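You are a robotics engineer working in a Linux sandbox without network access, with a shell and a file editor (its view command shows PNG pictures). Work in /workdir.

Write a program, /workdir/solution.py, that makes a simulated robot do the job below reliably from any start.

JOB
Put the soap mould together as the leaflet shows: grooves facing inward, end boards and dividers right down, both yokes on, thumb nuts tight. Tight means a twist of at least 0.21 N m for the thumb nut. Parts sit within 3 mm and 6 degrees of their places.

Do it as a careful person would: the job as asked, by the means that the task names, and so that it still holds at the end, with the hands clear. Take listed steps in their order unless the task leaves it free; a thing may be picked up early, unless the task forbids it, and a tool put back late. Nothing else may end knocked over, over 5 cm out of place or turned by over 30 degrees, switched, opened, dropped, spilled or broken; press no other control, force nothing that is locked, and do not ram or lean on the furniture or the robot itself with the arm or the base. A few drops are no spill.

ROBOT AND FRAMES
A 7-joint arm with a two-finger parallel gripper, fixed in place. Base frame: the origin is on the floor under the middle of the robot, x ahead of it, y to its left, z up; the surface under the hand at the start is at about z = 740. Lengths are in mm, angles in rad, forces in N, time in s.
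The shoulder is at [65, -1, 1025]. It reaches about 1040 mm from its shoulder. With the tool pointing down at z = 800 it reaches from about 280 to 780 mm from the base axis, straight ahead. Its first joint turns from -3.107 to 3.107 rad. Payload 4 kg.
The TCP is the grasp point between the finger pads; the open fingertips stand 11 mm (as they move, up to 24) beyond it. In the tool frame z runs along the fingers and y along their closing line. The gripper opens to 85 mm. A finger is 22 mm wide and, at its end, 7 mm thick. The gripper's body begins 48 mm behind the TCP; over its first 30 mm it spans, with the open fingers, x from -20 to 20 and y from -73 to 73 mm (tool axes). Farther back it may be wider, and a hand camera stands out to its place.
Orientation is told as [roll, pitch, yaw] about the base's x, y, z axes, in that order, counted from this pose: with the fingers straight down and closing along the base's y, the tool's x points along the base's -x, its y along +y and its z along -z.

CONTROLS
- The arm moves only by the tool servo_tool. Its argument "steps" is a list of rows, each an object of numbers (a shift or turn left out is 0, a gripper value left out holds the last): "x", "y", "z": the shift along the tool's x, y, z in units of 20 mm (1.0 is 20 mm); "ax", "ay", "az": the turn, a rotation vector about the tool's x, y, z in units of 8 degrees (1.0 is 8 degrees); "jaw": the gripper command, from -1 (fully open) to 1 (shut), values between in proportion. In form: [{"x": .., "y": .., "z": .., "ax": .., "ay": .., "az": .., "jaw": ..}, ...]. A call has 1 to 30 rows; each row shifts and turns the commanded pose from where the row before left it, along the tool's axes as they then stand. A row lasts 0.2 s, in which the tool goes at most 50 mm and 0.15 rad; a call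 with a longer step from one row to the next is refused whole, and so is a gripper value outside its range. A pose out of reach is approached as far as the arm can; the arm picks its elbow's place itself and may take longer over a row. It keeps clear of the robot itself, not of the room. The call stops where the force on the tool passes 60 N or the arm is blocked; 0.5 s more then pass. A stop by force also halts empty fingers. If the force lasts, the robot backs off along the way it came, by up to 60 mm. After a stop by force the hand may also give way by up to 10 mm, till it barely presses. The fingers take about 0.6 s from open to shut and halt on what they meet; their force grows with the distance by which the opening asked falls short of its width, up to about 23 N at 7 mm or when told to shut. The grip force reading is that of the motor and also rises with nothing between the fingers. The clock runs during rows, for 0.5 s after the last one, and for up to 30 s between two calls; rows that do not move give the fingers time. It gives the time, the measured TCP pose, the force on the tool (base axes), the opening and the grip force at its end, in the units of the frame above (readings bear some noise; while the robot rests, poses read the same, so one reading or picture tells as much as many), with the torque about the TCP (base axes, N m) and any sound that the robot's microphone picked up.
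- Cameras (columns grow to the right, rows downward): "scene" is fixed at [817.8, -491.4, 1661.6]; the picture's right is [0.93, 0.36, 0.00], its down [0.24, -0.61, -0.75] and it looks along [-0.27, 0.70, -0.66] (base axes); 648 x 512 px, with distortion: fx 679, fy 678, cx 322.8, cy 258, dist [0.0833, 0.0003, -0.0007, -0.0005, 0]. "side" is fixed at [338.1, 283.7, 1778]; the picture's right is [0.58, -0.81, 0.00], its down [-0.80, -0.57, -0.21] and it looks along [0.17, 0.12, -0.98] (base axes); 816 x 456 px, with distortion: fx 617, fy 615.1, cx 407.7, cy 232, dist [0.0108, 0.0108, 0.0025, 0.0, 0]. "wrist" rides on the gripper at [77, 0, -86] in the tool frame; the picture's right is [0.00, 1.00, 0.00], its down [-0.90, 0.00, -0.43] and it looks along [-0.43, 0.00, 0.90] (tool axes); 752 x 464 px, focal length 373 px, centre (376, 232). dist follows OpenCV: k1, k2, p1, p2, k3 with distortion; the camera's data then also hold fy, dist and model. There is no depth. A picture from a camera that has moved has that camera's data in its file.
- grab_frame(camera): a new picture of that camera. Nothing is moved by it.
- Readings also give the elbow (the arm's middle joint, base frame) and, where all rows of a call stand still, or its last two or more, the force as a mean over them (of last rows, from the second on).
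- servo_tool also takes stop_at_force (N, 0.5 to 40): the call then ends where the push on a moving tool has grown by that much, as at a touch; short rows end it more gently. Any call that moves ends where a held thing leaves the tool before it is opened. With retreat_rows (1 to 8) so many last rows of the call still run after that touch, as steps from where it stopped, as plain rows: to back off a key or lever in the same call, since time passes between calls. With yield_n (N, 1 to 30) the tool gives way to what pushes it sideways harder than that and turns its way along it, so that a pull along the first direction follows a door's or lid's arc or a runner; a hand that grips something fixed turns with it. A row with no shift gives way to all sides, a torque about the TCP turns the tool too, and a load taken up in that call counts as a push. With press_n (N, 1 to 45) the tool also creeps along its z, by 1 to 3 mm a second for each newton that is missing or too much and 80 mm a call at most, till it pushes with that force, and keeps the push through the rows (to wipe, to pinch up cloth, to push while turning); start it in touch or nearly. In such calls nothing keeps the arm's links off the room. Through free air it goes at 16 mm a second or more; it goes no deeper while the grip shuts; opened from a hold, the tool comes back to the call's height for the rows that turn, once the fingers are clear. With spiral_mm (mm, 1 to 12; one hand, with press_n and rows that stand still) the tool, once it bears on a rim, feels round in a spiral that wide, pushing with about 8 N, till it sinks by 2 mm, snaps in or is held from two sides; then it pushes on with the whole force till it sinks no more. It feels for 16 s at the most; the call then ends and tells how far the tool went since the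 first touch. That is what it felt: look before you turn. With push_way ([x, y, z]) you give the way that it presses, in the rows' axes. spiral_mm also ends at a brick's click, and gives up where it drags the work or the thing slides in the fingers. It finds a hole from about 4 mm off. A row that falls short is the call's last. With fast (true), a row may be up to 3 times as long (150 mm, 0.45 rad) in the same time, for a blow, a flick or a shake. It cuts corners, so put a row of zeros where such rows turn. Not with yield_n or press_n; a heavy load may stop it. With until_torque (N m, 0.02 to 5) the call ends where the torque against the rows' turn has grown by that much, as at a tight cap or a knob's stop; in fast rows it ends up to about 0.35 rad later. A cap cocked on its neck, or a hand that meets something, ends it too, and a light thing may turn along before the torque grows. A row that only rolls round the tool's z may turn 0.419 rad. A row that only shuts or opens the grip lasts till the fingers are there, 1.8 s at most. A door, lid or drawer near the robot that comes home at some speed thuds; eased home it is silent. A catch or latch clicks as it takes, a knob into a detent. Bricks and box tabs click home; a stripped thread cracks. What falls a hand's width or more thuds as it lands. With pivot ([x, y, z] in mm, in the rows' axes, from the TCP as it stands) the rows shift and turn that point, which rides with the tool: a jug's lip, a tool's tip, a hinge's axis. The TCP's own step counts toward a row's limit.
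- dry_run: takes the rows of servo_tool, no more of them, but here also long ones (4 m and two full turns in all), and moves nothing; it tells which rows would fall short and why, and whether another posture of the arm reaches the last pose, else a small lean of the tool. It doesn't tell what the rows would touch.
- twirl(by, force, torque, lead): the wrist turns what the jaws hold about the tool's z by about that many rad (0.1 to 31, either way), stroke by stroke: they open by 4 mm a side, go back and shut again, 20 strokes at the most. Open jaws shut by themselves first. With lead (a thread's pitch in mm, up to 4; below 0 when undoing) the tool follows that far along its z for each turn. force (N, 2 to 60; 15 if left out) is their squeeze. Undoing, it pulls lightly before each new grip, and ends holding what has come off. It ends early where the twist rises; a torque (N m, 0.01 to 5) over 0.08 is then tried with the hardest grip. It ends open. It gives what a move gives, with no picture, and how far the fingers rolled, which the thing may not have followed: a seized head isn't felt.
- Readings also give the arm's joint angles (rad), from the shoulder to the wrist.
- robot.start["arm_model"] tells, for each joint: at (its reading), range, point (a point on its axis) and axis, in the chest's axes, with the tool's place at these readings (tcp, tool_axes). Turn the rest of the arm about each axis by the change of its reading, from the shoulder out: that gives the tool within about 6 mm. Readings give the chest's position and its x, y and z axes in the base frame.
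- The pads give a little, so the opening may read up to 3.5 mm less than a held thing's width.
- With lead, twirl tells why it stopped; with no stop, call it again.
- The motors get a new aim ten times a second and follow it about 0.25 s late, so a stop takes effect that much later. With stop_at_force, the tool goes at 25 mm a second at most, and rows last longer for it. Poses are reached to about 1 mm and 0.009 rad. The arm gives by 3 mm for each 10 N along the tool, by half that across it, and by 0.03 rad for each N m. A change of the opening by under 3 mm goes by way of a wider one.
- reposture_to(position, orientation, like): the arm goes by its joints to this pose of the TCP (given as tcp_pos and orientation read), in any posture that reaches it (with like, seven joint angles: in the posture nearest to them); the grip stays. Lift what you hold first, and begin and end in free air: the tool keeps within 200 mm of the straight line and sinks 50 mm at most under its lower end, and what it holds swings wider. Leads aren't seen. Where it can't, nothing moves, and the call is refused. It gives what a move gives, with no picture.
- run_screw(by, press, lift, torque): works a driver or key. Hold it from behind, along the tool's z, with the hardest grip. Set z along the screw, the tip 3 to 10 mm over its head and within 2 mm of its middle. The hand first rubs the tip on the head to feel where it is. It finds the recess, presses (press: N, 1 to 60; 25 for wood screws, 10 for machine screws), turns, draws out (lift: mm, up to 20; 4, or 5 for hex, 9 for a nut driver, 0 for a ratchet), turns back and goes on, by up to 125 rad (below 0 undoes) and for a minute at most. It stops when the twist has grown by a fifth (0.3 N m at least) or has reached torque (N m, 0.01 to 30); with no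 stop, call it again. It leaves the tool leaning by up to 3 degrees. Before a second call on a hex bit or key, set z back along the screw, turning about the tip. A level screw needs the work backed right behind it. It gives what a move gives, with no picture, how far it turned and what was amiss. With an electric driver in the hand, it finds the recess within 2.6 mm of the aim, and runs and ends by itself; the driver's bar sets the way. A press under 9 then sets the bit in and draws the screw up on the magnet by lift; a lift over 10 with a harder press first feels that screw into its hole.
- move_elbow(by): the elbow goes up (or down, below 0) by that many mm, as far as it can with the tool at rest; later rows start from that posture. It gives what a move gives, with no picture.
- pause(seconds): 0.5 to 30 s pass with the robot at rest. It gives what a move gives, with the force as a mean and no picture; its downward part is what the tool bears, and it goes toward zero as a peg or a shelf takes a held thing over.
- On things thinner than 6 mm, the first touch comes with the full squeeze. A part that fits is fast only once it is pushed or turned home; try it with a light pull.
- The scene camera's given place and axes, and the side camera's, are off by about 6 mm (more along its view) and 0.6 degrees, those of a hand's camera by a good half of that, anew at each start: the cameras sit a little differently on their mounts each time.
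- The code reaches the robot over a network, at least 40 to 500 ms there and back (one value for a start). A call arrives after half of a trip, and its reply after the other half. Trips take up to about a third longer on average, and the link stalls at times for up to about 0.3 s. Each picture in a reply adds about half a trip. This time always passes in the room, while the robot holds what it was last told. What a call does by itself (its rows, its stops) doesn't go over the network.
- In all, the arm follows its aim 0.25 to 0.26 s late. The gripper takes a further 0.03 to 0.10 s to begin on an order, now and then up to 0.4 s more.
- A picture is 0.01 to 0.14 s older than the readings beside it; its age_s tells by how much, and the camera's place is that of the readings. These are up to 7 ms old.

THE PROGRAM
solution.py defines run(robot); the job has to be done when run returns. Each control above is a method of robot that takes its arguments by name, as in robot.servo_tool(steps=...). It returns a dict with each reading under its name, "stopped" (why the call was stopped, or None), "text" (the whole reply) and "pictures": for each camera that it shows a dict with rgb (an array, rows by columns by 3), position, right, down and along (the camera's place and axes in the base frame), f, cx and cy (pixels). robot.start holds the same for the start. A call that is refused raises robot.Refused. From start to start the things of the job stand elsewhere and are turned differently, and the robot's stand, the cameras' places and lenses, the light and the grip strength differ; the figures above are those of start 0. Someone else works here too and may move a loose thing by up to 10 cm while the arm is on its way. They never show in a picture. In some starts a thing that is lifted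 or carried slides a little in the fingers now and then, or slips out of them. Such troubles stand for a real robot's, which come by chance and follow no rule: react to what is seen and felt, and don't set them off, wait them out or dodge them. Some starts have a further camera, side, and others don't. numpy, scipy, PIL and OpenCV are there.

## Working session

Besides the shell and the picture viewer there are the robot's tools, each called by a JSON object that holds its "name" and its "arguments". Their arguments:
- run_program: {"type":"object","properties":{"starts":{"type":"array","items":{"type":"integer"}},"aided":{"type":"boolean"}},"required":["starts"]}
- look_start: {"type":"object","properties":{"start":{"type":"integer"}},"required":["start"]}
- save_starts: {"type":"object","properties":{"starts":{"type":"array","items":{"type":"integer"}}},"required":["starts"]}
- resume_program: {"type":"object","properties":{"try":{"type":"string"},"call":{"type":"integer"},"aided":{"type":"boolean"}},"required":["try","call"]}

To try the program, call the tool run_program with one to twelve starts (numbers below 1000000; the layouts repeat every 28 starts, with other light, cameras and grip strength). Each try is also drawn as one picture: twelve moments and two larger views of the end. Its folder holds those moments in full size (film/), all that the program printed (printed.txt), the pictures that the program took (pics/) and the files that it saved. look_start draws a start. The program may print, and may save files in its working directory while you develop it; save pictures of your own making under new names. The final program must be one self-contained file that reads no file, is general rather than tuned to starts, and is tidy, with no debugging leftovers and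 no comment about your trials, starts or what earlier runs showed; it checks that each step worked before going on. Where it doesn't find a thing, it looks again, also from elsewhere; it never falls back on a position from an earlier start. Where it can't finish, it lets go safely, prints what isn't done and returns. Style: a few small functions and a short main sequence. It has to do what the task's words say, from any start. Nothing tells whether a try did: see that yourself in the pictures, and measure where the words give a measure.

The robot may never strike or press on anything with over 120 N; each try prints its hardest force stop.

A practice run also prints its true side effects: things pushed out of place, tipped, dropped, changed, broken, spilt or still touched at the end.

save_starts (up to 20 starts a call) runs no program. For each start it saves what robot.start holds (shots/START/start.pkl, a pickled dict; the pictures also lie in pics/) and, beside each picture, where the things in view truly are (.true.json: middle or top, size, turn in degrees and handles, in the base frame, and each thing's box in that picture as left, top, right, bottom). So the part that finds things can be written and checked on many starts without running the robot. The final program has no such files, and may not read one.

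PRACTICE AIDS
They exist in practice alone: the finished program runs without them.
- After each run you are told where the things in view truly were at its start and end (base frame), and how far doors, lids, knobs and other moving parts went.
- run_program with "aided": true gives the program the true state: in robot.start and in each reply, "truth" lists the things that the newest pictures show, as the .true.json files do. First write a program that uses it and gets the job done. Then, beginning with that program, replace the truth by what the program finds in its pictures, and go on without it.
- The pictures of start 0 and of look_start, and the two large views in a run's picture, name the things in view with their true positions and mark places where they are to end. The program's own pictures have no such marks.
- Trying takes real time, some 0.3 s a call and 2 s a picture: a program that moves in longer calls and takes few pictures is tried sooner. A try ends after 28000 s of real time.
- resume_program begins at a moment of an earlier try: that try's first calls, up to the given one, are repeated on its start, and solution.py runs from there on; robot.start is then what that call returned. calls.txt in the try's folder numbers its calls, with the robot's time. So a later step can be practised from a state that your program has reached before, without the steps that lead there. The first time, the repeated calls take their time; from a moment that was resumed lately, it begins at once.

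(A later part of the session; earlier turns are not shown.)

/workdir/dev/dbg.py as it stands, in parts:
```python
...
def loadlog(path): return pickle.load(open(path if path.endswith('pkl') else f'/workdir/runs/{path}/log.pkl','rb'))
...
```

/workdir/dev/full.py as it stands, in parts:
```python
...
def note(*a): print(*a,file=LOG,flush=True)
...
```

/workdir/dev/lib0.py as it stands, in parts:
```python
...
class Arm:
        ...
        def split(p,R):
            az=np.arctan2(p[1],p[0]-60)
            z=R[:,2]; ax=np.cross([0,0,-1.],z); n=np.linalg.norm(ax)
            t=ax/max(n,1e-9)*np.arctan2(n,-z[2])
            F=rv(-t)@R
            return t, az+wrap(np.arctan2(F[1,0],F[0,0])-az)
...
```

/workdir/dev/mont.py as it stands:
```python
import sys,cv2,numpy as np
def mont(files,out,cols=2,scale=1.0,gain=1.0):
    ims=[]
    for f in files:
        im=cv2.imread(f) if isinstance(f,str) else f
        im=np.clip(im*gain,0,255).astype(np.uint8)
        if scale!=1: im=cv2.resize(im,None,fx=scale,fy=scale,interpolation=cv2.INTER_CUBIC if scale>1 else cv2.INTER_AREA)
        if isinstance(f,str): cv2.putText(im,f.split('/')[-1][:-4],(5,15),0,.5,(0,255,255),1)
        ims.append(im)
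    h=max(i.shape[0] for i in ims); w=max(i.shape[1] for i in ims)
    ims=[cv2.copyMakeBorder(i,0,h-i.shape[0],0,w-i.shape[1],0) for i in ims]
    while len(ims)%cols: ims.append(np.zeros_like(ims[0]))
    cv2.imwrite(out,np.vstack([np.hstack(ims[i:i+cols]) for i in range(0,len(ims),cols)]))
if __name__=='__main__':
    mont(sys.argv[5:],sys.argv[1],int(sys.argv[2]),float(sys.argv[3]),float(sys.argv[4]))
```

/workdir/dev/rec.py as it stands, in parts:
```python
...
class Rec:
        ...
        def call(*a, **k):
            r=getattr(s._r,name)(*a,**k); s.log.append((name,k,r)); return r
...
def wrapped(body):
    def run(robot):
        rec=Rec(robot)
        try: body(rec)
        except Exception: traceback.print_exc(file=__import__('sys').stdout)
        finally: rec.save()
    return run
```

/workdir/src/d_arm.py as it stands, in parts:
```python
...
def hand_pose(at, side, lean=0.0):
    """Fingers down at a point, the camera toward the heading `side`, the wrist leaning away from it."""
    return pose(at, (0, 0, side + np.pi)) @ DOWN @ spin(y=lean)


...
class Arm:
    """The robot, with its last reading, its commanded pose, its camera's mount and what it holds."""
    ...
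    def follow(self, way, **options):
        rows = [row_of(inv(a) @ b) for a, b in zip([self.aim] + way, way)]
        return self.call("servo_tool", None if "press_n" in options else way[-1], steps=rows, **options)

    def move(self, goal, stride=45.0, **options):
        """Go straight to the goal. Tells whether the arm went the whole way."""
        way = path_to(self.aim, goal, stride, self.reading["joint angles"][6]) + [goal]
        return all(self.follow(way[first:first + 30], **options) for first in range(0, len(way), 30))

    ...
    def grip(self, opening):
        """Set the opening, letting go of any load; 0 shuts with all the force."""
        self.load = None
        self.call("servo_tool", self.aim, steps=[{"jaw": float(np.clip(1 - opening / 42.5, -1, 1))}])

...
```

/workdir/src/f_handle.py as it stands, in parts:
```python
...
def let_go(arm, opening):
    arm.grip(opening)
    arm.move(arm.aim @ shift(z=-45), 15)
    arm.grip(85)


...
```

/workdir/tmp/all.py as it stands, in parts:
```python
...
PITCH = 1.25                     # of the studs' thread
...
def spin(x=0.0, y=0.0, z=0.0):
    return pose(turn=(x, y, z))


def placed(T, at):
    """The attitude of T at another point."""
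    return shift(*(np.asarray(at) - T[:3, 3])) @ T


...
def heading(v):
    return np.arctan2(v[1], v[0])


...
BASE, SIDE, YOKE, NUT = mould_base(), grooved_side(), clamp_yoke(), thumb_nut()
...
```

```bash
cd /workdir; cat src/f_handle.py src/g_main.py
```

```text
# ---------------------------------------------------------------- handling parts

# start, goal: the part's poses; grasp: the tool's pose in the part's frame; play: how much wider the fingers open
Plan = collections.namedtuple("Plan", "start grasp width play goal")

NUDGES = [(0, 0), (0, 1), (0, -1), (1, 0), (-1, 0), (1, 1), (-1, -1), (1, -1), (-1, 1), (0, 2), (0, -2)]


def grasps_of(shape, T):
    """(cost, plan without a goal) for the ways to take the part at T."""
    frame, width = shift(z=-shape.pinch), shape.size[1]
    if shape is YOKE and abs(T[2, 1]) > 0.7:    # on its side it is held across its thickness
        frame, width = frame @ spin(x=-np.sign(T[2, 1]) * np.pi / 2) @ shift(z=6), 10
    places = (0, 14, -14, 29, -29) if shape is YOKE else (0,)
    for along, side, lean in itertools.product(places, (0, np.pi), np.arange(-31, 32) / 10):
        grasp = frame @ hand_pose((along, 0, 0), side, lean) @ shift(z=-reach_of_tips(width))
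        effort = strain(T @ grasp) + abs(along) / 14
        for beyond, cost in ((8, 0), (5, 0.8), (3, 2), (1, 5)) if effort < np.inf else ():
            for play in (12, 7):
                yield effort + cost + (play < 12), Plan(T, grasp @ shift(z=beyond), width, play, None)


def crowding(tool, opening, things):
    """The cost of having the hand there; infinite where it would touch one of the things."""
    room = clearance(apply(tool, hand_points(opening)), things)
    return max(0.0, 2.5 - room) ** 2 if room > 0 else np.inf


def plan_for(shape, T, goals, things):
    """The easiest way to bring the part at T to one of the goals with the hand clear of the things, or None."""
    options = [option for turn in shape.alike[:max(1, len(shape.alike) // 2)] for option in grasps_of(shape, T @ turn)]
    best, choice = np.inf, None
    for cost, plan in sorted(options, key=lambda option: option[0]):
        if cost >= best:
            break
        cost += crowding(plan.start @ plan.grasp, plan.width + plan.play, things)
        for goal in [goal @ inv(T) @ plan.start for goal in goals if cost < best]:
            total = cost + strain(goal @ plan.grasp)
            if total < best:
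                total += crowding(goal @ plan.grasp, plan.width + 3, things)
            if total < best:
                best, choice = total, plan._replace(goal=goal)
    return choice


def righted(shape, T, mould):
    """Poses on the bench before the mould from which the part at T falls toward upright."""
    axis = unit(np.cross(T[:3, 2], UP)) if T[2, 2] > -0.8 else T[:3, 1]
    turned = spin(*axis * min(tilt_of(T), 0.96 if T[2, 2] > -0.8 else 1.7)) @ placed(T, (0, 0, 0))
    place = np.r_[apply(mould, [0, -160, 0])[:2], BENCH - apply(turned, shape.points)[:, 2].min()]
    return [pose(place, (0, 0, yaw)) @ turned for yaw in np.arange(12) * np.pi / 6]


def pick_up(arm, shape, plan, built):
    """Take the part, after a last look from close by."""
    arm.travel(plan.start @ plan.grasp @ shift(z=-55))
    slack = np.abs(plan.start[:3, :3].T) @ [[3, 0.005], [3, 0.005], [0.3, 0.03]]
    T, score = best_fit(shape, [plan.start], [arm.view()], slack.T.ravel(), (6, 4, 2, 1), built, floor_of(shape))
    note("  hover", show(T), score)
    if score < shape.sure - 0.2:
        raise Trouble("the %s is not where it was seen" % shape.name)
    goal = T @ plan.grasp
    arm.grip(plan.width + plan.play)
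    arm.settle(goal @ shift(z=-shape.pinch - 16))
    blocked = not arm.move(goal, 4, stop_at_force=4) and apart(arm.tool, goal)[0] > 3
    if not blocked:
        arm.grip(0)
    note("  gripped", blocked, brief(arm.reading))
    if blocked or not -3.5 < arm.opening - plan.width < 2:
        let_go(arm, plan.width + plan.play)
        raise Trouble("the fingers missed the %s" % shape.name)
    error = inv(arm.tool) @ goal    # the pads leave only the errors in their own plane
    arm.held = pose(error[:3, 3] * [1, 0, 1], turn_of(error) * [0, 1, 0]) @ inv(plan.grasp)
    arm.load, arm.grip_width = shape, arm.opening
    arm.move(shift(z=20) @ arm.aim, 8)


def check_hold(arm, bumped):
    """Measure anew how the load sits between the fingers. It may have slid; after a bump it may have turned too."""
    shape, views, T = arm.load.crosswise(6), [arm.view()], arm.tool @ arm.held
    guesses, slack = [shift(z=-slide) @ T for slide in (0, 4, 8)], [1, 0.5, 3, 0.003, 0.0005, 0.003]
    found, score = best_fit(shape, guesses, views, slack, (8, 5, 3, 2, 1))
    if bumped:
        guesses = [arm.tool @ spin(y=turn) @ arm.held for turn in (-0.2, -0.1, 0, 0.1, 0.2)]
        turned, better = best_fit(shape, guesses, views, [3, 0.5, 3, 0.003, 0.1, 0.003], (8, 5, 3, 2, 1))
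        if better > score + 0.08:
            found, score = turned, better
    note("  hold", (inv(T) @ found)[:3, 3], turn_of(inv(T) @ found) * 100, round(score, 2))
    if score > 0.35:
        arm.held = inv(arm.tool) @ found


def sink(arm, height, stride, force):
    """Lower the load toward that height till it meets the force. Gives the height that it came to."""
    arm.move(shift(z=height - (arm.tool @ arm.held)[2, 3]) @ arm.aim, stride, stop_at_force=force)
    return (arm.tool @ arm.held)[2, 3]


def wiggle(arm, angle):
    """Press the load down lightly and slide it to and fro. Gives the height that it came to."""
    swings = np.r_[1:4, 3:-4:-1, -3:1] * 1.1
    arm.follow([shift(*apply(spin(z=angle + turn), [swing, 0, 0])) @ arm.aim for turn in (0, np.pi / 2) for swing in swings],
               press_n=3, push_way=(-arm.tool[2, :3]).tolist())
    return (arm.tool @ arm.held)[2, 3]


def lower_into(arm, seat, depth, nudge=1.3, on_stud=False):
    """Set the load into its seat by feel; it may first meet something `depth` above it. Where it does, try beside."""
    level, floor = spin(z=heading(seat[:, 0])), seat[2, 3]
    arm.travel(shift(z=depth + 15) @ seat @ inv(arm.held))
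    for count, (x, y) in enumerate(NUDGES):
        arm.move(shift(z=floor + depth + 15 - (arm.tool @ arm.held)[2, 3]) @ arm.aim, 12)
        check_hold(arm, bumped=count > 0)
        arm.settle(shift(*apply(level, [nudge * x, nudge * y, depth + 3])) @ seat @ inv(arm.held))
        height = sink(arm, floor + depth - 5, 2, 3.5)
        entered = height < floor + depth - 1.5
        for force in (5, 9)[:2 - on_stud] if entered or count > 1 else ():
            if height > floor + 1.5:
                height = sink(arm, floor - 3, 4, force)
        note("  lowered", (x, y), entered, (inv(seat) @ arm.tool @ arm.held)[:3, 3], arm.reading["force"])
        for turn in range(5 if entered else 2) if on_stud else ():
            if height > floor + 2.5:
                height = wiggle(arm, turn * 0.8)
                note("  wiggled", (inv(seat) @ arm.tool @ arm.held)[:3, 3], arm.reading["force"])
        if height < floor + 2.5 or on_stud and height < floor + depth - 12:    # on its stud it drops the rest
            return
    raise Trouble("the %s does not go into its place" % arm.load.name)


def let_go(arm, opening):
    arm.grip(opening)
    arm.move(arm.aim @ shift(z=-45), 15)
    arm.grip(85)


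def carry(arm, shape, plan, built, depth, **options):
    """Carry the plan out. If the part doesn't go in, it is put back."""
    pick_up(arm, shape, plan, built)
    try:
        lower_into(arm, plan.goal, depth, **options)
    except Trouble:
        if arm.load:
            lower_into(arm, plan.start, SLOT_DEPTH)
        raise
    finally:
        let_go(arm, plan.width + 5)


def sight_in(arm, shape, seat, built, turns=(-0.7, 0.7)):
    """The part's pose in the frame of its seat, or None if the pictures don't show it there."""
    views = [arm.look(seat[:3, 3], 190, bearing(seat[:3, 3]) + turn) for turn in turns]
    guesses = [shift(z=up) @ seat @ spin(z=turn) for up in (0, 7) for turn in (0, np.pi / 10)[:1 + (shape is NUT)]]
    T, score = best_fit(shape, guesses, views, [3, 3, 4, 0.05, 0.05, 0.1], (7, 5, 3, 2, 1), built, BENCH + 31)
    note("  seated", (inv(seat) @ T)[:3, 3], turn_of(inv(seat) @ T) * 100, round(score, 2))
    return inv(seat) @ T if score > shape.sure - 0.15 else None


def seated(arm, shape, seat, built):
    """Whether pictures show the part in its seat. A board may lean as far as its groove lets it."""
    for turns in ((-0.7, 0.7), (-1.4, 0, 1.4)):
        T = sight_in(arm, shape, seat, built, turns)
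        if T is not None and norm(apply(T, shape.middle) - shape.middle) < 2.8 and tilt_of(T) < 0.12:
            return True
    return False


# ---------------------------------------------------------------- the job

# In the leaflet's order: the part, one of its two seats, how far above it the part enters, where to look first.
STEPS = [(SIDE, shift(0, -SLOT_Y, WALL - SLOT_DEPTH), SLOT_DEPTH, (-280, -50)),
         (END, pose((END_X, 0, WALL), (0, 0, np.pi / 2)), WALL - SLOT_DEPTH, (270, -50)),
         (DIVIDER, pose((DIVIDER_X, 0, WALL), (0, 0, np.pi / 2)), WALL - SLOT_DEPTH, (270, -50)),
         (YOKE, pose((STUD_X, 0, 57), (0, 0, np.pi / 2)), 25, (-280, -50)),
         (NUT, shift(STUD_X, 0, 79.5), 7.5, (270, -50))]
NUT_HOME = 72.0                  # height of a nut's top when it bears on its yoke
TIGHT = 0.21                     # N m


def add_part(arm, shape, seats, depth, near, built):
    """Find a loose part and set it into one of the seats. Gives that seat."""
    mould = built[0][1]
    for _ in range(7):
        T, racks = find(arm, shape, built, near)
        near = apply(inv(mould), T[:3, 3])[:2]
        goals = [seat @ turn for seat in seats for turn in shape.alike]
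        plan = plan_for(shape, T, goals, built + racks) if shape is NUT or tilt_of(T) < 0.8 else None
        note("  plan", plan and (plan.grasp[:3, 3], plan.grasp[:3, 2], plan.grasp[:3, 0]), len(arm.robot.log))
        try:
            if plan:
                carry(arm, shape, plan, built, depth, on_stud=shape in (YOKE, NUT))
            else:
                plan = plan_for(shape, T, righted(shape, T, mould), built + racks)
                if not plan:
                    raise Trouble("the fingers have no room beside the %s" % shape.name)
                near = (0, -160)
                carry(arm, shape, plan, built, 20, nudge=50)
                continue
        except Trouble as trouble:
            print("Trying again:", trouble)
            note("TROUBLE", trouble, len(arm.robot.log), brief(arm.reading))
        if plan and seated(arm, shape, plan.goal, built):
            return plan.goal
    raise Trouble("a %s could not be set in" % shape.name)


def last_twist(arm):
    """Grip the nut and turn it on little by little. Gives the greatest twist that it took."""
    arm.move(min((arm.aim @ turn for turn in NUT.alike), key=strain))
    arm.grip(0)
    most = 0.0
    for _ in range(14):
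        arm.move(arm.aim @ spin(z=0.025))
        twists = [arm.robot.pause(seconds=0.5)["wrist_torque"][2] for _ in range(5)]
        note("  twist", np.mean(twists), brief(arm.reading))
        most = max(most, np.mean(twists))
        if most > TIGHT + 0.05:
            break
    return most


def tighten(arm, seat, built):
    """Run the nut down its stud till it takes the twist."""
    home = placed(seat, np.r_[seat[:2, 3], built[0][1][2, 3] + NUT_HOME])
    tips, opening = reach_of_tips(NUT.size[1]), NUT.size[1] + 12
    for _ in range(3):
        T = sight_in(arm, NUT, home, built)
        if T is None:
            raise Trouble("a thumb nut is not on its stud")
        nut = home @ pose((0, 0, max(T[2, 3], 0)), (0, 0, heading(T[:, 0])))
        goal = min((nut @ turn @ hand_pose((0, 0, tips - 11), 0) for turn in NUT.alike), key=strain)
        arm.travel(goal @ shift(z=-25))
        arm.grip(opening)
        arm.settle(goal @ shift(z=-15))
        arm.move(goal, 4, stop_at_force=5)
        for _ in range(4):
            arm.call("twirl", by=15, lead=PITCH, torque=TIGHT + 0.07)
            note("  twirl", arm.reading["text"].split("]]")[-1].replace("\n", " "), arm.tool[2, 3] - tips - home[2, 3])
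            if arm.reading["stopped"] or arm.tool[2, 3] - tips < home[2, 3] - 12.5:
                break
        twist = last_twist(arm)
        let_go(arm, opening)
        if twist > TIGHT + 0.02 and seated(arm, NUT, home, built):
            return
    raise Trouble("a thumb nut did not get tight")


def assemble(arm, to_do):
    built = [(BASE, find_base(arm))]
    for shape, seat, depth, near in STEPS:
        seats = [built[0][1] @ turn @ seat for turn in (UPRIGHT, REVERSED)]
        while seats:
            filled = add_part(arm, shape, seats, depth, near, built)
            built.append((shape, filled))
            seats = [seat for seat in seats if apart(seat, filled)[0] > 5]
            to_do.pop(0)
    for _, seat in built[-2:]:
        tighten(arm, seat, built[:-2])
        to_do.pop(0)


def run(robot):
    arm = Arm(robot)
    to_do = ["set in a " + step[0].name for step in STEPS for _ in range(2)] + ["tighten a thumb nut"] * 2
    try:
        assemble(arm, to_do)
        print("The mould is together and both thumb nuts are tight.")
    except Trouble as trouble:
        print("Stopped: %s. Not done: %s." % (trouble, "; ".join(to_do)))
    try:
        arm.travel(arm.lifted(arm.aim))
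    except Trouble as trouble:
        print("The hand may not be clear:", trouble)
```

```bash
cd /workdir; cat dev/dbg.py | head -60; ls runs/015_start0; cat src/d_arm.py
```

```text
import sys, pickle, glob, time, os
import numpy as np, cv2
np.set_printoptions(suppress=True, linewidth=170, precision=2)
def load(upto='z'):
    src=''.join(open(f).read() for f in sorted(glob.glob('/workdir/src/*.py')) if os.path.basename(f)[0]<=upto)
    g={'note':lambda *a:None,'show':lambda T:'','brief':lambda r:''}; exec(compile(src,'all.py','exec'),g); open('/workdir/tmp/all.py','w').write(src); return g
globals().update({k:v for k,v in load().items() if not k.startswith('__')})
def draw(view, things, scale=2, others=(), floor=0., crop=None, gain=1.3):
    im=np.clip(view.rgb[...,::-1]*gain,0,255).astype(np.uint8)
    im=cv2.resize(im,None,fx=scale,fy=scale,interpolation=cv2.INTER_CUBIC)
    alluv=[]
    for s,T in things:
        P,_=visible_edges(s,T,view,others,floor)
        if not len(P): continue
        uv=(view.pixels(apply(T,P))+.5)*scale-.5; alluv.append(uv)
        for u in uv: cv2.circle(im,(int(round(u[0]*8)),int(round(u[1]*8))),8,(255,255,0),-1,cv2.LINE_AA,3)
    if crop and alluv:
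        c=np.vstack(alluv); c=(c.min(0)+c.max(0))/2
        im=cv2.getRectSubPix(im,crop,(float(round(c[0])),float(round(c[1]))))
    return im
def show(T): return f"{T[:3,3].round(1)} yaw {np.degrees(heading(T[:,0])):.1f} z {T[:3,2].round(3)}"
from mont import mont
def loadlog(path): return pickle.load(open(path if path.endswith('pkl') else f'/workdir/runs/{path}/log.pkl','rb'))
def views_of(log,mount=np.eye(4)):
    out=[]; op=85
    for name,k,r in log:
        op=r.get('gripper_width',op)
        if name=='grab_frame' and k['camera']=='wrist': out.append(View(r['pictures']['wrist'],mount,op))
    return out
def truths(log):
    seen={}
    for name,k,r in log:
        for t in r.get('truth',[]): seen[(t['name'],tuple(t['centre']))]=t
    return list(seen.values())
def tool_of(r): return pose(r["tcp_pos"], Rotation.from_euler("xyz", r["orientation"]).as_rotvec()) @ DOWN
def calls(log,lo,hi):
    for i,(n,k,r) in enumerate(log[:hi]):
        if i>=lo: print(i,n[:5],len(k.get('steps',[])),{a:b for a,b in k.items() if a not in('steps','camera')} or '',r.get('tcp_pos',''),r.get('gripper_width',''),r.get('grip_force',''),r.get('force',''),r.get('wrist_torque',''),str(r.get('stopped') or '')[:50])
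def view_at(log,i,m):
    op=[r['gripper_width'] for n,k,r in log[:i+1] if 'gripper_width' in r][-1]
    return View(log[i][2]['pictures']['wrist'],m,op)
def tr(log,i,name): return [(t['centre'],t['yaw'],t['tilt']) for t in log[i][2].get('truth',[]) if t['name']==name]
def recal(log):
    V=views_of(log)[:4]; b=[t for t in truths(log) if t['name']=='mould base'][0]
    B,sc=fit(BASE,pose(b['centre'][:2]+[770],(0,0,np.radians(b['yaw']))),V,[10,10,1,1e-4,1e-4,.05],(12,8,5,3,2,1,1),calibrate=True)
    return inv(V[1].given)@V[1].camera,B
calls.txt
film
film.png
log.pkl
notes.txt
pics
printed.txt
solution.py
# ---------------------------------------------------------------- the arm

SHOULDER = np.array([60.0, 0.0, 1025.0])
UPPER_ARM, FOREARM, WRIST = 420.8, 314.4, 309.5
STRETCH = 722.0                  # from the shoulder to the wrist at most
DOWN = spin(y=np.pi)             # the tool's attitude at orientation [0, 0, 0]
CLEAR = BENCH + 115              # the mould and its parts are lower than this


def hand_pose(at, side, lean=0.0):
    """Fingers down at a point, the camera toward the heading `side`, the wrist leaning away from it."""
    return pose(at, (0, 0, side + np.pi)) @ DOWN @ spin(y=lean)


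def bearing(at):
    return heading(np.asarray(at)[:2] - SHOULDER[:2])


def stretch_and_bend(T):
    """The distance from the shoulder to the wrist, and the wrist's bend with the elbow up."""
    arm = T[:3, 3] - WRIST * T[:3, 2] - SHOULDER
    stretch = norm(arm)
    cos = np.clip((stretch ** 2 + FOREARM ** 2 - UPPER_ARM ** 2) / (2 * FOREARM * stretch), -1, 1)
    forearm = cos * arm / stretch - np.sqrt(1 - cos ** 2) * unit(UP - arm[2] * arm / stretch ** 2)
    return stretch, np.arccos(np.clip(forearm @ T[:3, 2], -1, 1))


def within_reach(T):
    """T, drawn toward the robot as far as need be."""
    while stretch_and_bend(T)[0] > STRETCH and norm((T[:3, 3] - SHOULDER)[:2]) > 300:
        T = shift(*(3 * unit((SHOULDER - T[:3, 3]) * [1, 1, 0]))) @ T
    return T


def swing_and_roll(T):
    """The tool's lean from straight down, and its camera's heading counted from straight away from the robot."""
    axis = np.array([T[1, 2], -T[0, 2], 0])
    swing = unit(axis) * np.arctan2(norm(axis), -T[2, 2])
    return swing, wrap(heading(spin(*-swing) @ T[:, 0]) - bearing(T[:3, 3]))


def strain(T):
    """How awkward a pose of the tool is for the arm; infinite where it can't be had."""
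    (swing, roll), (stretch, bend) = swing_and_roll(T), stretch_and_bend(shift(z=30) @ T)
    if stretch > STRETCH or not 0.3 < bend < 1.95 or abs(roll) > 2.5 or norm(swing) > 1.05:
        return np.inf
    return 5 * swing @ swing + 0.15 * roll ** 2 + max(0.0, stretch + 20 - STRETCH) / 20


def path_to(start, goal, stride, last_joint):
    """Poses along a straight line, eased at both ends. The camera never swings past the last joint's stop."""
    (swing0, roll0), (swing1, roll1) = swing_and_roll(start), swing_and_roll(goal)
    roll0 = last_joint + wrap(roll0 - last_joint)
    roll1 = roll0 + wrap(roll1 - roll0) if abs(roll1) > 2.7 else roll1
    way, side = goal[:3, 3] - start[:3, 3], bearing(start[:3, 3]) + roll0
    roll = wrap(bearing(goal[:3, 3]) - bearing(start[:3, 3])) + roll1 - roll0
    count = int(max(norm(way) / stride, (abs(roll) + norm(swing1 - swing0)) / min(0.13, stride / 100))) + 1
    shares = np.r_[0.3, 0.7, np.ones(count - 1), 0.7, 0.3] if count > 1 else np.ones(1)
    return [pose(start[:3, 3] + s * way, swing0 + s * (swing1 - swing0)) @ hand_pose((0, 0, 0), side + s * roll)
            for s in np.cumsum(shares) / shares.sum()]


def row_of(step):
    values = np.r_[step[:3, 3] / 20, turn_of(step) / np.radians(8)]
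    return dict(zip(("x", "y", "z", "ax", "ay", "az"), map(float, values)))


def apart(A, B):
    """The distance and the angle between two poses."""
    return norm((A - B)[:3, 3]), norm(turn_of(inv(A) @ B))


class Arm:
    """The robot, with its last reading, its commanded pose, its camera's mount and what it holds."""

    def __init__(self, robot):
        self.robot, self.mount = robot, np.eye(4)
        self.load, self.held, self.grip_width = None, np.eye(4), 0.0    # held: the load's pose in the tool frame
        self.take(robot.start)
        self.aim = self.tool

    def take(self, reading):
        self.reading, self.opening = reading, reading["gripper_width"]
        self.tool = pose(reading["tcp_pos"], Rotation.from_euler("xyz", reading["orientation"]).as_rotvec()) @ DOWN

    def call(self, control, aim=None, **arguments):
        """Use one of the robot's controls. Tells whether the tool came to the aim."""
        try:
            self.take(getattr(self.robot, control)(**arguments))
        except self.robot.Refused as refusal:
            raise Trouble("%s was refused: %s" % (control, refusal))
        arrived = aim is not None and not self.reading["stopped"] and np.less(apart(aim, self.tool), (5, 0.04)).all()
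        error = inv(aim) @ self.tool if arrived else None
        self.aim = aim @ pose(0.4 * error[:3, 3], 0.4 * turn_of(error)) if arrived else self.tool
        if self.load and (self.opening < self.grip_width - 2.5 or "left the tool" in str(self.reading["stopped"])):
            name, self.load = self.load.name, None
            raise Trouble("the %s slipped out of the fingers" % name)
        return arrived

    def follow(self, way, **options):
        rows = [row_of(inv(a) @ b) for a, b in zip([self.aim] + way, way)]
        return self.call("servo_tool", None if "press_n" in options else way[-1], steps=rows, **options)

    def move(self, goal, stride=45.0, **options):
        """Go straight to the goal. Tells whether the arm went the whole way."""
        way = path_to(self.aim, goal, stride, self.reading["joint angles"][6]) + [goal]
        return all(self.follow(way[first:first + 30], **options) for first in range(0, len(way), 30))

    def settle(self, goal):
        """Go to a goal nearby and take out what the arm is off by."""
        for _ in range(3):
            self.move(goal, 10)
            if np.less(apart(self.tool, goal), (0.7, 0.008)).all():
                break

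    def grip(self, opening):
        """Set the opening, letting go of any load; 0 shuts with all the force."""
        self.load = None
        self.call("servo_tool", self.aim, steps=[{"jaw": float(np.clip(1 - opening / 42.5, -1, 1))}])

    def lifted(self, T):
        """T, raised till the hand and its load are clear of everything on the bench."""
        points = [hand_points(self.opening)] + ([apply(self.held, self.load.points)] if self.load else [])
        return shift(z=max(0.0, CLEAR - apply(T, np.vstack(points))[:, 2].min())) @ T

    def travel(self, goal):
        """Go up, across and down to the goal."""
        way = [within_reach(self.lifted(T)) for T in (self.aim, goal)] + [goal]
        for leg, T in enumerate(way):
            if np.greater(apart(self.aim, T), (1.5, 0.02)).any() and not self.move(T):
                if self.reading["stopped"] or not (self.move(T, 25) or apart(self.tool, T)[0] < 30):
                    raise Trouble("the arm did not get where it was sent (%s)" % self.reading["stopped"])
            if leg == 1 and abs(self.reading["joint angles"][2]) > 0.7:
                self.call("move_elbow", by=300)

    def view(self):
        picture = self.robot.grab_frame(camera="wrist")["pictures"]["wrist"]
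        return View(picture, self.mount, self.opening)

    def look(self, target, distance, side, lean=0.0):
        """Take a picture of the target from that far or more, with the camera toward the heading `side`."""
        side = bearing(target) + np.clip(wrap(side - bearing(target)), -2.3, 2.3)
        for lean in np.arange(lean, 0.6, 0.1):
            T = hand_pose((0, 0, 0), side, lean)
            sight = (T @ EYE)[:3, :3] @ unit(np.array([0, -0.1, 1]))
            T = shift(*(target - (T @ EYE)[:3, 3] - distance * sight)) @ T
            T = shift(*(sight * (self.lifted(T) - T)[2, 3] / sight[2])) @ T
            if norm(within_reach(T) - T) < 30 or abs(wrap(side - bearing(target))) > 1.2:
                break
        self.travel(within_reach(T))
        return self.view()
```

```bash
cd /workdir; cat > tmp/tw.py <<'E'
import sys; sys.path.insert(0,'dev')
from dbg import *
for run in sys.argv[1:]:
    log=loadlog(run)
    tw=[i for i,(n,k,r) in enumerate(log) if n=='twirl']
    # baselines
    pre=[r['wrist_torque'][2] for n,k,r in log[tw[0]-12:tw[0]] if 'wrist_torque' in r]
    print(run,'baseline before',np.mean(pre).round(3),np.std(pre).round(3), 'start', np.mean([r['wrist_torque'][2] for n,k,r in log[:20] if 'wrist_torque' in r]).round(3))
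    i0=[i for i in tw if log[i][2]['stopped']][0]
    print(log[i0][2]['text'][-420:])
    s=''
    for n,k,r in log[i0:i0+40]:
        if 'wrist_torque' in r: s+=('\n%s yaw %.3f op %.1f: '%(n[:5],r['orientation'][2],r['gripper_width']) if n!='pause' else ' ')+'%.2f'%r['wrist_torque'][2]
    print(s)
E
python3 tmp/tw.py 015_start0 015_start23 015_start25
```

```text
015_start0 baseline before 0.008 0.026 start 0.007
974]
force: [0.7, -0.1, 0.5]
mean force: [-0.02, 0.1, -0.06]
wrist_torque: [-0.05, -0.03, 0.01]
gripper_width: 45.0
grip_force: 0.0
joint angles: [0.593, 0.874, -0.026, 1.126, 0.03, 1.14, -0.457]
elbow: [331.0, 174.9, 1293.8]
chest position: [0.1, -0.1, 1024.8]
chest axes: [[1.0, 0.0, 0.0], [0.0, 1.0, 0.0], [0.0, 0.0, 1.0]]
fingers rolled: 10.472
strokes: 6
stopped: the twist at the wrist rose to the torque asked for

twirl yaw -2.974 op 45.0: 0.01
servo yaw -2.347 op 45.0: 0.01
servo yaw -2.345 op 28.8: -0.09
servo yaw -2.360 op 28.8: 0.21 0.15 0.18 0.10 0.18 0.12
servo yaw -2.382 op 28.8: 0.29 0.16 0.12 0.05 0.19 0.04
servo yaw -2.407 op 28.8: 0.29 0.13 0.12 0.06 0.11 0.18
servo yaw -2.433 op 28.8: 0.24 0.18 0.13 0.21 0.08 0.10
servo yaw -2.461 op 29.2: 0.23 0.15 0.20 0.19 0.12 0.09
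servo yaw -2.483 op 29.2: 0.28 0.21 0.21 0.14 0.06 0.14
servo yaw -2.511 op 29.2: 0.30
015_start23 baseline before 0.008 0.015 start -0.001
1.494]
force: [0.6, 0.1, -0.1]
mean force: [0.17, 0.23, 0.13]
wrist_torque: [0.04, 0.0, 0.04]
gripper_width: 44.7
grip_force: 0.0
joint angles: [-0.951, 0.815, 0.325, 1.278, -0.248, 1.077, -0.354]
elbow: [233.8, -253.9, 1313.6]
chest position: [0.1, 0.0, 1024.8]
chest axes: [[1.0, 0.0, 0.0], [0.0, 1.0, 0.0], [0.0, 0.0, 1.0]]
fingers rolled: 9.634
strokes: 6
stopped: the twist at the wrist rose to the torque asked for

twirl yaw 1.494 op 44.7: 0.04
servo yaw 2.126 op 44.7: -0.01
servo yaw 2.126 op 30.2: -0.15
servo yaw 2.112 op 30.2: 0.24 0.02 -0.09 0.17 -0.06 0.03
servo yaw 2.086 op 30.2: 0.32 0.09 0.09 -0.03 0.15 0.15
servo yaw 2.061 op 30.2: 0.18 0.08 0.08 -0.08 0.10 0.06
servo yaw 2.033 op 30.2: 0.21 0.06 0.02 0.09 -0.13 -0.06
servo yaw 2.007 op 30.2: 0.19 0.09 -0.02 0.11 -0.03 0.06
servo yaw 1.986 op 29.6: 0.22 0.03 0.07 0.06 0.01 -0.04
servo yaw 1.956 op 29.6: 0.20
015_start25 baseline before -0.008 0.023 start 0.012
force: [0.1, -0.2, -0.6]
mean force: [0.15, 0.09, -0.12]
wrist_torque: [0.05, -0.04, -0.02]
gripper_width: 44.8
grip_force: 0.1
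joint angles: [-0.815, 0.798, 0.419, 1.333, -0.326, 1.072, -0.684]
elbow: [261.8, -224.7, 1318.2]
chest position: [-0.1, -0.0, 1024.8]
chest axes: [[1.0, 0.0, 0.0], [0.0, 1.0, 0.0], [0.0, 0.0, 1.0]]
fingers rolled: 9.634
strokes: 6
stopped: the twist at the wrist rose to the torque asked for

twirl yaw 1.182 op 44.8: -0.02
servo yaw 1.812 op 44.8: 0.04
servo yaw 1.812 op 28.6: 0.02
servo yaw 1.801 op 28.6: 0.29 0.11 0.06 0.09 0.09 0.09
servo yaw 1.772 op 28.8: 0.28 0.10 0.06 0.09 0.05 0.06
servo yaw 1.749 op 28.8: 0.27 0.23 0.09 0.14 0.13 0.09
servo yaw 1.724 op 28.8: 0.24 0.15 0.12 0.11 0.16 0.09
servo yaw 1.702 op 28.8: 0.33 0.12 0.12 0.10 0.10 0.11
servo yaw 1.679 op 28.8: 0.33 0.20 0.17 0.06 0.10 0.08
servo yaw 1.655 op 28.8: 0.28
```

```bash
cd /workdir; ls runs | tail -20; tail -5 runs/015_start0/calls.txt | cut -c1-300; python3 - <<'E'
import sys; sys.path.insert(0,'dev')
from dbg import *
log=loadlog('015_start0')
tw=[i for i,(n,k,r) in enumerate(log) if n=='twirl']
print(tw)
for i,(n,k,r) in enumerate(log):
    if i>tw[0]-25:
        for t in r.get('truth',[]):
            if t['name']=='thumb nut' and n=='grab_frame': print(i,{k:v for k,v in t.items() if k not in('box','name','size')})
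print(log[tw[2]+4][2]['text'])
print(log[tw[2]+3][2]['text'])
E
```

```text
009_start12
010_start0
010_start11
010_start17
010_start21
010_start23
010_start24
010_start25
010_start7
010_start8
010_start9
011_start1
011_start7
012_start7
013_start7
014_start7
015_start0
015_start23
015_start25
015_start9
615 1255.7 s pause
616 1256.7 s pause
617 1258.5 s servo_tool
618 1260.7 s servo_tool
619 1261.8 s servo_tool
[331, 332, 333, 431, 530]
312 {'centre': [562.0, 347.0, 842.0], 'yaw': 81.0, 'tilt': 0, 'foot_top_z': [834.0, 849.0]}
312 {'centre': [432.0, 473.0, 865.0], 'yaw': 152.0, 'tilt': 1, 'foot_top_z': [857.0, 873.0]}
320 {'centre': [562.0, 347.0, 842.0], 'yaw': 81.0, 'tilt': 0, 'foot_top_z': [834.0, 849.0]}
320 {'centre': [434.0, 474.0, 842.0], 'yaw': 151.0, 'tilt': 0, 'foot_top_z': [834.0, 849.0]}
322 {'centre': [562.0, 347.0, 842.0], 'yaw': 81.0, 'tilt': 0, 'foot_top_z': [834.0, 849.0]}
322 {'centre': [434.0, 474.0, 842.0], 'yaw': 151.0, 'tilt': 0, 'foot_top_z': [834.0, 849.0]}
324 {'centre': [562.0, 347.0, 842.0], 'yaw': 81.0, 'tilt': 0, 'foot_top_z': [834.0, 849.0]}
324 {'centre': [434.0, 474.0, 842.0], 'yaw': 151.0, 'tilt': 0, 'foot_top_z': [834.0, 849.0]}
326 {'centre': [562.0, 347.0, 842.0], 'yaw': 81.0, 'tilt': 0, 'foot_top_z': [834.0, 849.0]}
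326 {'centre': [434.0, 474.0, 842.0], 'yaw': 151.0, 'tilt': 0, 'foot_top_z': [834.0, 849.0]}
424 {'centre': [562.0, 347.0, 834.0], 'yaw': 40.0, 'tilt': 0, 'foot_top_z': [827.0, 842.0]}
424 {'centre': [434.0, 474.0, 842.0], 'yaw': 151.0, 'tilt': 0, 'foot_top_z': [834.0, 849.0]}
426 {'centre': [562.0, 347.0, 834.0], 'yaw': 40.0, 'tilt': 0, 'foot_top_z': [827.0, 842.0]}
426 {'centre': [434.0, 474.0, 842.0], 'yaw': 151.0, 'tilt': 0, 'foot_top_z': [834.0, 849.0]}
522 {'centre': [562.0, 347.0, 834.0], 'yaw': 36.0, 'tilt': 0, 'foot_top_z': [827.0, 842.0]}
522 {'centre': [434.0, 474.0, 842.0], 'yaw': 151.0, 'tilt': 0, 'foot_top_z': [834.0, 849.0]}
524 {'centre': [562.0, 347.0, 834.0], 'yaw': 36.0, 'tilt': 0, 'foot_top_z': [827.0, 842.0]}
524 {'centre': [434.0, 474.0, 842.0], 'yaw': 151.0, 'tilt': 0, 'foot_top_z': [834.0, 849.0]}
time: 918.9
tcp_pos: [561.6, 346.7, 856.0]
orientation: [0.007, 0.007, -2.363]
force: [0.6, -0.4, -0.3]
mean force: [-0.06, -0.34, 0.21]
wrist_torque: [-0.02, 0.09, 0.15]
gripper_width: 28.8
grip_force: 22.7
joint angles: [0.525, 0.88, -0.173, 1.127, 0.152, 1.138, 0.079]
elbow: [341.5, 157.9, 1295.3]
chest position: [0.1, -0.1, 1024.8]
chest axes: [[1.0, 0.0, 0.0], [0.0, 1.0, 0.0], [0.0, 0.0, 1.0]]
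time: 917.8
tcp_pos: [561.6, 346.7, 856.0]
orientation: [0.007, 0.007, -2.36]
force: [-0.5, -0.7, 0.4]
wrist_torque: [0.04, 0.04, 0.21]
gripper_width: 28.8
grip_force: 22.8
joint angles: [0.525, 0.88, -0.173, 1.127, 0.152, 1.14, 0.082]
elbow: [341.5, 157.9, 1295.3]
joints allow a turn about the tool's z of: [3.665, -3.316]
chest position: [0.1, -0.1, 1024.8]
chest axes: [[1.0, 0.0, 0.0], [0.0, 1.0, 0.0], [0.0, 0.0, 1.0]]
```

```bash
cd /workdir; sed -n 330,337p runs/015_start0/calls.txt; cat dev/build.sh dev/rec.py; cat > dev/x1.py <<'E'
def main(robot):
    arm = Arm(robot)
    def yaw():
        r = robot.grab_frame(camera="wrist")
        n = sorted([t for t in r.get("truth", []) if t["name"] == "thumb nut"], key=lambda t: norm(np.array(t["centre"][:2]) - arm.tool[:2, 3]))
        return (n[0]["yaw"], n[0]["centre"][2]) if n else None
    note("begin", yaw(), np.degrees(heading(arm.tool[:, 0])))
    arm.move(min((arm.aim @ turn for turn in NUT.alike), key=strain))
    arm.grip(0)
    note("gripped", yaw(), np.degrees(heading(arm.tool[:, 0])), arm.opening)
    for step in [-0.1] * 14 + [0.1] * 17:
        arm.follow([arm.aim @ spin(z=step)])
        t = arm.reading["wrist_torque"][2]
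        note(step, "tq", t, "hand %.1f" % np.degrees(heading(arm.tool[:, 0])), arm.opening, yaw(), robot.pause(seconds=0.5)["wrist_torque"][2])
    let_go(arm, 40)
E
cat dev/full.py
```

```text
330 724.0 s servo_tool
331 786.7 s twirl
332 846.5 s twirl
333 913.0 s twirl
334 915.3 s servo_tool
335 916.9 s servo_tool
336 917.8 s servo_tool
337 918.9 s pause
#!/bin/bash
cd /workdir; cat src/*.py dev/rec.py dev/$1.py > solution.py; python3 -c "import ast;ast.parse(open('solution.py').read())"


# ================= development only
import pickle, traceback
np.set_printoptions(suppress=True, linewidth=170, precision=2)
class Rec:
    def __init__(s, robot): s._r=robot; s.start=robot.start; s.Refused=robot.Refused; s.log=[('start',{},robot.start)]
    def __getattr__(s, name):
        def call(*a, **k):
            r=getattr(s._r,name)(*a,**k); s.log.append((name,k,r)); return r
        return call
    def save(s): pickle.dump(s.log,open('log.pkl','wb'))
def truth(r,name): return [t for t in r.get('truth',[]) if t['name']==name]
def show(T): return f"{T[:3,3].round(1)} yaw {np.degrees(heading(T[:,0])):.1f} z {T[:3,2].round(3)}"
def brief(r): return ' '.join(f"{k[:5]}={r.get(k)}" for k in ('time','tcp_pos','force','wrist_torque','gripper_width','grip_force','stopped'))
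def wrapped(body):
    def run(robot):
        rec=Rec(robot)
        try: body(rec)
        except Exception: traceback.print_exc(file=__import__('sys').stdout)
        finally: rec.save()
    return run
LOG=open('notes.txt','w')
def note(*a): print(*a,file=LOG,flush=True)
run=wrapped(run)
```

```bash
cd /workdir; echo 'run=wrapped(main)' >> dev/x1.py; dev/build.sh x1
```

```text
(no output)
```

{"name": "resume_program", "arguments": {"try": "015_start0", "call": 333, "aided": true}}

```text
start 0: the program ran to its end; ended at 728 s after 0 calls; force stops 0; side effects: none; picture: runs/016_start0/film.png
truly, at the start (base frame, mm): grooved side middle [289.0, 640.0, 771.0], turned -42.0 degrees; end board middle [654.0, 263.0, 771.0], turned -46.0 degrees; divider middle [723.0, 191.0, 771.0], turned -46.0 degrees; clamp yoke middle [155.0, 570.0, 755.0], turned -142.0 degrees; grooved side middle [326.0, 681.0, 771.0], turned 138.0 degrees; end board middle [693.0, 301.0, 771.0], turned -46.0 degrees; divider middle [763.0, 229.0, 771.0], turned -46.0 degrees; clamp yoke middle [252.0, 465.0, 748.0], turned 130.0 degrees; thumb nut middle [538.0, 220.0, 750.0], turned 90.0 degrees; thumb nut middle [699.0, 127.0, 759.0], turned 111.0 degrees; sides board middle [289.0, 640.0, 746.0], turned -42.0 degrees; mould base middle [499.0, 411.0, 791.0], turned -45.0 degrees
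truly, at the end (base frame, mm): grooved side middle [525.0, 436.0, 790.0], turned 135.0 degrees; end board middle [453.0, 456.0, 797.0], turned 45.0 degrees; divider middle [484.0, 426.0, 797.0], turned 45.0 degrees; clamp yoke middle [155.0, 570.0, 755.0], turned -142.0 degrees; grooved side middle [473.0, 385.0, 790.0], turned -45.0 degrees; end board middle [544.0, 366.0, 797.0], turned 45.0 degrees; divider middle [514.0, 395.0, 797.0], turned 45.0 degrees; clamp yoke middle [435.0, 474.0, 818.0], turned 46.0 degrees; thumb nut middle [538.0, 221.0, 750.0], turned 91.0 degrees; thumb nut middle [698.0, 126.0, 759.0], turned 111.0 degrees; mould base middle [499.0, 411.0, 791.0], turned -45.0 degrees; dividers board middle [687.0, 226.0, 746.0], turned -46.0 degrees; mould leaflet middle [726.0, 624.0, 873.0], turned -47.0 degrees; sides board middle [289.0, 640.0, 746.0], turned -42.0 degrees
Traceback (most recent call last):
  File "solution.py", line 972, in run
    try: body(rec)
         ~~~~^^^^^
  File "solution.py", line 982, in main
    note("begin", yaw(), np.degrees(heading(arm.tool[:, 0])))
    ^^^^
NameError: name 'note' is not defined. Did you mean: 'None'?
```

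```bash
cd /workdir; cat >> dev/rec.py <<'E'
LOG=open('notes.txt','w')
def note(*a): print(*a,file=LOG,flush=True)
E
echo 'run=wrapped(run)' > dev/full.py
cat > dev/x1.py <<'E'
def last_twist(arm):
    robot = arm.robot
    def yaw():
        r = robot.grab_frame(camera="wrist")
        n = sorted([t for t in r.get("truth", []) if t["name"] == "thumb nut"], key=lambda t: norm(np.array(t["centre"][:2]) - arm.tool[:2, 3]))
        return (n[0]["yaw"], n[0]["centre"][2]) if n else None
    note("begin", yaw(), np.degrees(heading(arm.tool[:, 0])))
    for tq in (0.28, 0.35, 0.45):
        arm.call("twirl", by=3, lead=PITCH, torque=tq)
        note("twirl", tq, arm.reading["text"].split("]]")[-1].replace("\n", " "), yaw(), np.degrees(heading(arm.tool[:, 0])))
    y = yaw()[0]
    T = placed(hand_pose((0, 0, 0), np.radians(y)), arm.aim[:3, 3])
    arm.move(min((T @ turn for turn in NUT.alike), key=strain))
    arm.grip(0)
    note("gripped", yaw(), np.degrees(heading(arm.tool[:, 0])), arm.opening)
    for step in [-0.1] * 12 + [0.1] * 17:
        arm.follow([arm.aim @ spin(z=step)])
        t = arm.reading["wrist_torque"][2]
        note(step, "tq", t, "hand %.1f" % np.degrees(heading(arm.tool[:, 0])), arm.opening, yaw(), robot.pause(seconds=0.5)["wrist_torque"][2])
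    return 1.0
run=wrapped(run)
E
dev/build.sh x1; grep -n -v -E "twist |examin|spot" runs/015_start23/notes.txt | sed -n 55,135p | cut -c1-200
```

```text
90:rack [('[ 590.5 -267.1  752. ] yaw -135.0 z [0. 0. 1.]', np.float64(0.5528358142656125))]
91:  plan (array([-2.13,  0.  , 16.27]), array([ 0.1, -0. , -1. ]), array([ 1. , -0. ,  0.1])) 301
92:  hover [ 503.6 -278.7  761.9] yaw 35.4 z [0.09 0.08 0.99] 0.6436963516491241
93:  gripped False time=834.6 tcp_p=[503.3, -278.6, 778.3] force=[-0.8, -0.4, 0.8] wrist=[-0.03, -0.01, -0.03] gripp=21.9 grip_=43.9 stopp=None
94:  hold [0.74 0.51 0.76] [ 0.05  0.   -0.14] 0.56
95:  lowered (0, 0) True [ 0.32 -0.44 10.98] [-0.9, 1.9, 0.1]
96:  wiggled [-0.35 -0.68  5.66] [0.4, -1.7, 2.2]
97:  wiggled [-0.28 -0.46  5.56] [-0.9, 0.7, 1.3]
98:  wiggled [-0.21  0.62  5.66] [0.5, 0.4, 2.1]
99:  wiggled [-0.38  0.75  5.45] [0.0, -1.6, 3.2]
100:  wiggled [-0.38  0.61  5.45] [-0.4, -0.9, 2.9]
101:  seated [ 0.24  0.47 -1.18] [ 2.2  -0.19 -0.2 ] 0.69
104:rack [('[ 590.9 -267.6  752. ] yaw -135.1 z [ 0. -0.  1.]', np.float64(0.6633869262479276))]
105:  plan (array([-15.93,   0.  ,  14.28]), array([ 0.1, -0. , -1. ]), array([ 1. , -0. ,  0.1])) 338
106:  hover [ 631.5 -139.   762.4] yaw 18.0 z [0.11 0.06 0.99] 0.8684027373383559
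107:  gripped False time=938.1 tcp_p=[618.1, -141.7, 778.5] force=[-0.2, -0.8, 0.3] wrist=[-0.01, 0.0, -0.01] gripp=22.1 grip_=43.5 stopp=None
108:  hold [ 0.38 -0.03  0.89] [0.   0.02 0.29] 0.81
109:  lowered (0, 0) True [ 0.   -0.24  2.87] [-0.4, -1.7, 0.6]
110:  wiggled [ 0.03 -0.12  3.11] [0.5, -0.8, 1.1]
111:  wiggled [ 0.48 -0.37  3.14] [0.1, 0.8, 2.3]
112:  wiggled [ 0.24 -0.3   3.11] [0.6, 0.2, 0.5]
113:  wiggled [-0.04  0.11  3.11] [-0.4, -1.1, 2.3]
114:  wiggled [ 0.34 -0.07  3.04] [0.1, -1.2, 2.9]
115:  seated [-0.   -0.62 -0.98] [-0.   -0.08  0.09] 0.78
117:rack [('[ 197.3 -660.   752. ] yaw -135.0 z [ 0. -0.  1.]', np.float64(0.6208823582465183))]
118:  plan (array([-0.  ,  0.  , 10.96]), array([ 0., -0., -1.]), array([-1.,  0., -0.])) 375
119:  hover [ 184.2 -475.1  754.5] yaw 134.5 z [-0.01  0.01  1.  ] 0.6887508031332522
120:  gripped False time=1041.8 tcp_p=[184.5, -474.7, 766.7] force=[0.3, -0.6, 0.7] wrist=[-0.01, -0.01, -0.02] gripp=30.0 grip_=44.2 stopp=None
121:  hold [-1.14  0.01  2.71] [-0.1  -0.01  0.06] 0.61
122:  lowered (0, 0) False [ 0.11 -0.1   9.6 ] [0.0, 0.0, 0.8]
123:  wiggled [-1.41  0.37  5.61] [0.9, -2.4, -0.2]
124:  wiggled [-1.2   0.74  2.11] [-0.9, -3.3, 1.3]
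125:  seated [ 0.54  0.31 -0.34] [-1.42  1.93 -0.26] 0.68
127:rack [('[ 197.1 -659.7  752. ] yaw -135.1 z [ 0. -0.  1.]', np.float64(0.6104501876688327))]
128:  plan (array([-0.  ,  0.  , 10.96]), array([ 0., -0., -1.]), array([-1.,  0., -0.])) 406
129:  hover [  76.9 -657.6  766.5] yaw 78.1 z [-0.01  0.01  1.  ] 0.6427096253352587
130:  gripped False time=1119.0 tcp_p=[76.2, -658.1, 777.2] force=[0.9, 0.0, 0.0] wrist=[0.01, 0.0, -0.01] gripp=30.1 grip_=44.3 stopp=None
131:  hold [-1.8  -0.57  1.9 ] [-0.02 -0.01  0.07] 0.68
132:  lowered (0, 0) False [-0.59  0.2   8.66] [-0.1, -0.5, 0.2]
133:  wiggled [-0.41  0.39  1.16] [0.2, -0.9, 2.3]
134:  seated [ 1.03  0.22 -0.  ] [-1.69  0.14 -0.19] 0.7
135:  seated [0.65 0.45 7.02] [-0.58  2.34  1.99] 0.68
136:  twirl  fingers rolled: 14.992 strokes: 6 -5.325117721067727
137:  twirl  fingers rolled: 13.439 strokes: 5 -7.92511772106775
153:  seated [ 0.51  0.51 -0.79] [-0.95  0.57  5.88] 0.67
169:  seated [ 0.79  0.59 -1.09] [-0.54 -0.64  1.31] 0.65
```

{"name": "run_program", "arguments": {"starts": [28], "aided": true}}

```text
start 28: the program ran to its end; ended at 1360 s after 560 calls; force stops 0; side effects: none; picture: runs/017_start28/film.png
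truly, at the start (base frame, mm): grooved side middle [289.0, 640.0, 771.0], turned -42.0 degrees; end board middle [654.0, 264.0, 771.0], turned -46.0 degrees; divider middle [723.0, 191.0, 771.0], turned -46.0 degrees; clamp yoke middle [154.0, 570.0, 755.0], turned -142.0 degrees; grooved side middle [326.0, 681.0, 771.0], turned 138.0 degrees; end board middle [693.0, 302.0, 771.0], turned -46.0 degrees; divider middle [763.0, 229.0, 771.0], turned -46.0 degrees; clamp yoke middle [252.0, 465.0, 748.0], turned 130.0 degrees; thumb nut middle [538.0, 221.0, 750.0], turned 90.0 degrees; thumb nut middle [699.0, 127.0, 759.0], turned 111.0 degrees; sides board middle [289.0, 640.0, 746.0], turned -42.0 degrees; mould base middle [498.0, 411.0, 791.0], turned -45.0 degrees
truly, at the end (base frame, mm): grooved side middle [523.0, 437.0, 789.0], turned 135.0 degrees; end board middle [453.0, 456.0, 797.0], turned 45.0 degrees; divider middle [513.0, 396.0, 797.0], turned 45.0 degrees; clamp yoke middle [562.0, 347.0, 818.0], turned -135.0 degrees; grooved side middle [472.0, 386.0, 789.0], turned -45.0 degrees; end board middle [543.0, 366.0, 797.0], turned 45.0 degrees; divider middle [483.0, 427.0, 797.0], turned 45.0 degrees; clamp yoke middle [434.0, 475.0, 818.0], turned 45.0 degrees; thumb nut middle [562.0, 348.0, 834.0], turned 37.0 degrees; thumb nut middle [434.0, 475.0, 834.0], turned 135.0 degrees; mould base middle [498.0, 411.0, 791.0], turned -45.0 degrees; sides board middle [289.0, 640.0, 746.0], turned -42.0 degrees; mould leaflet middle [726.0, 625.0, 873.0], turned -47.0 degrees; dividers board middle [688.0, 228.0, 746.0], turned -46.0 degrees
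The mould is together and both thumb nuts are tight.
```

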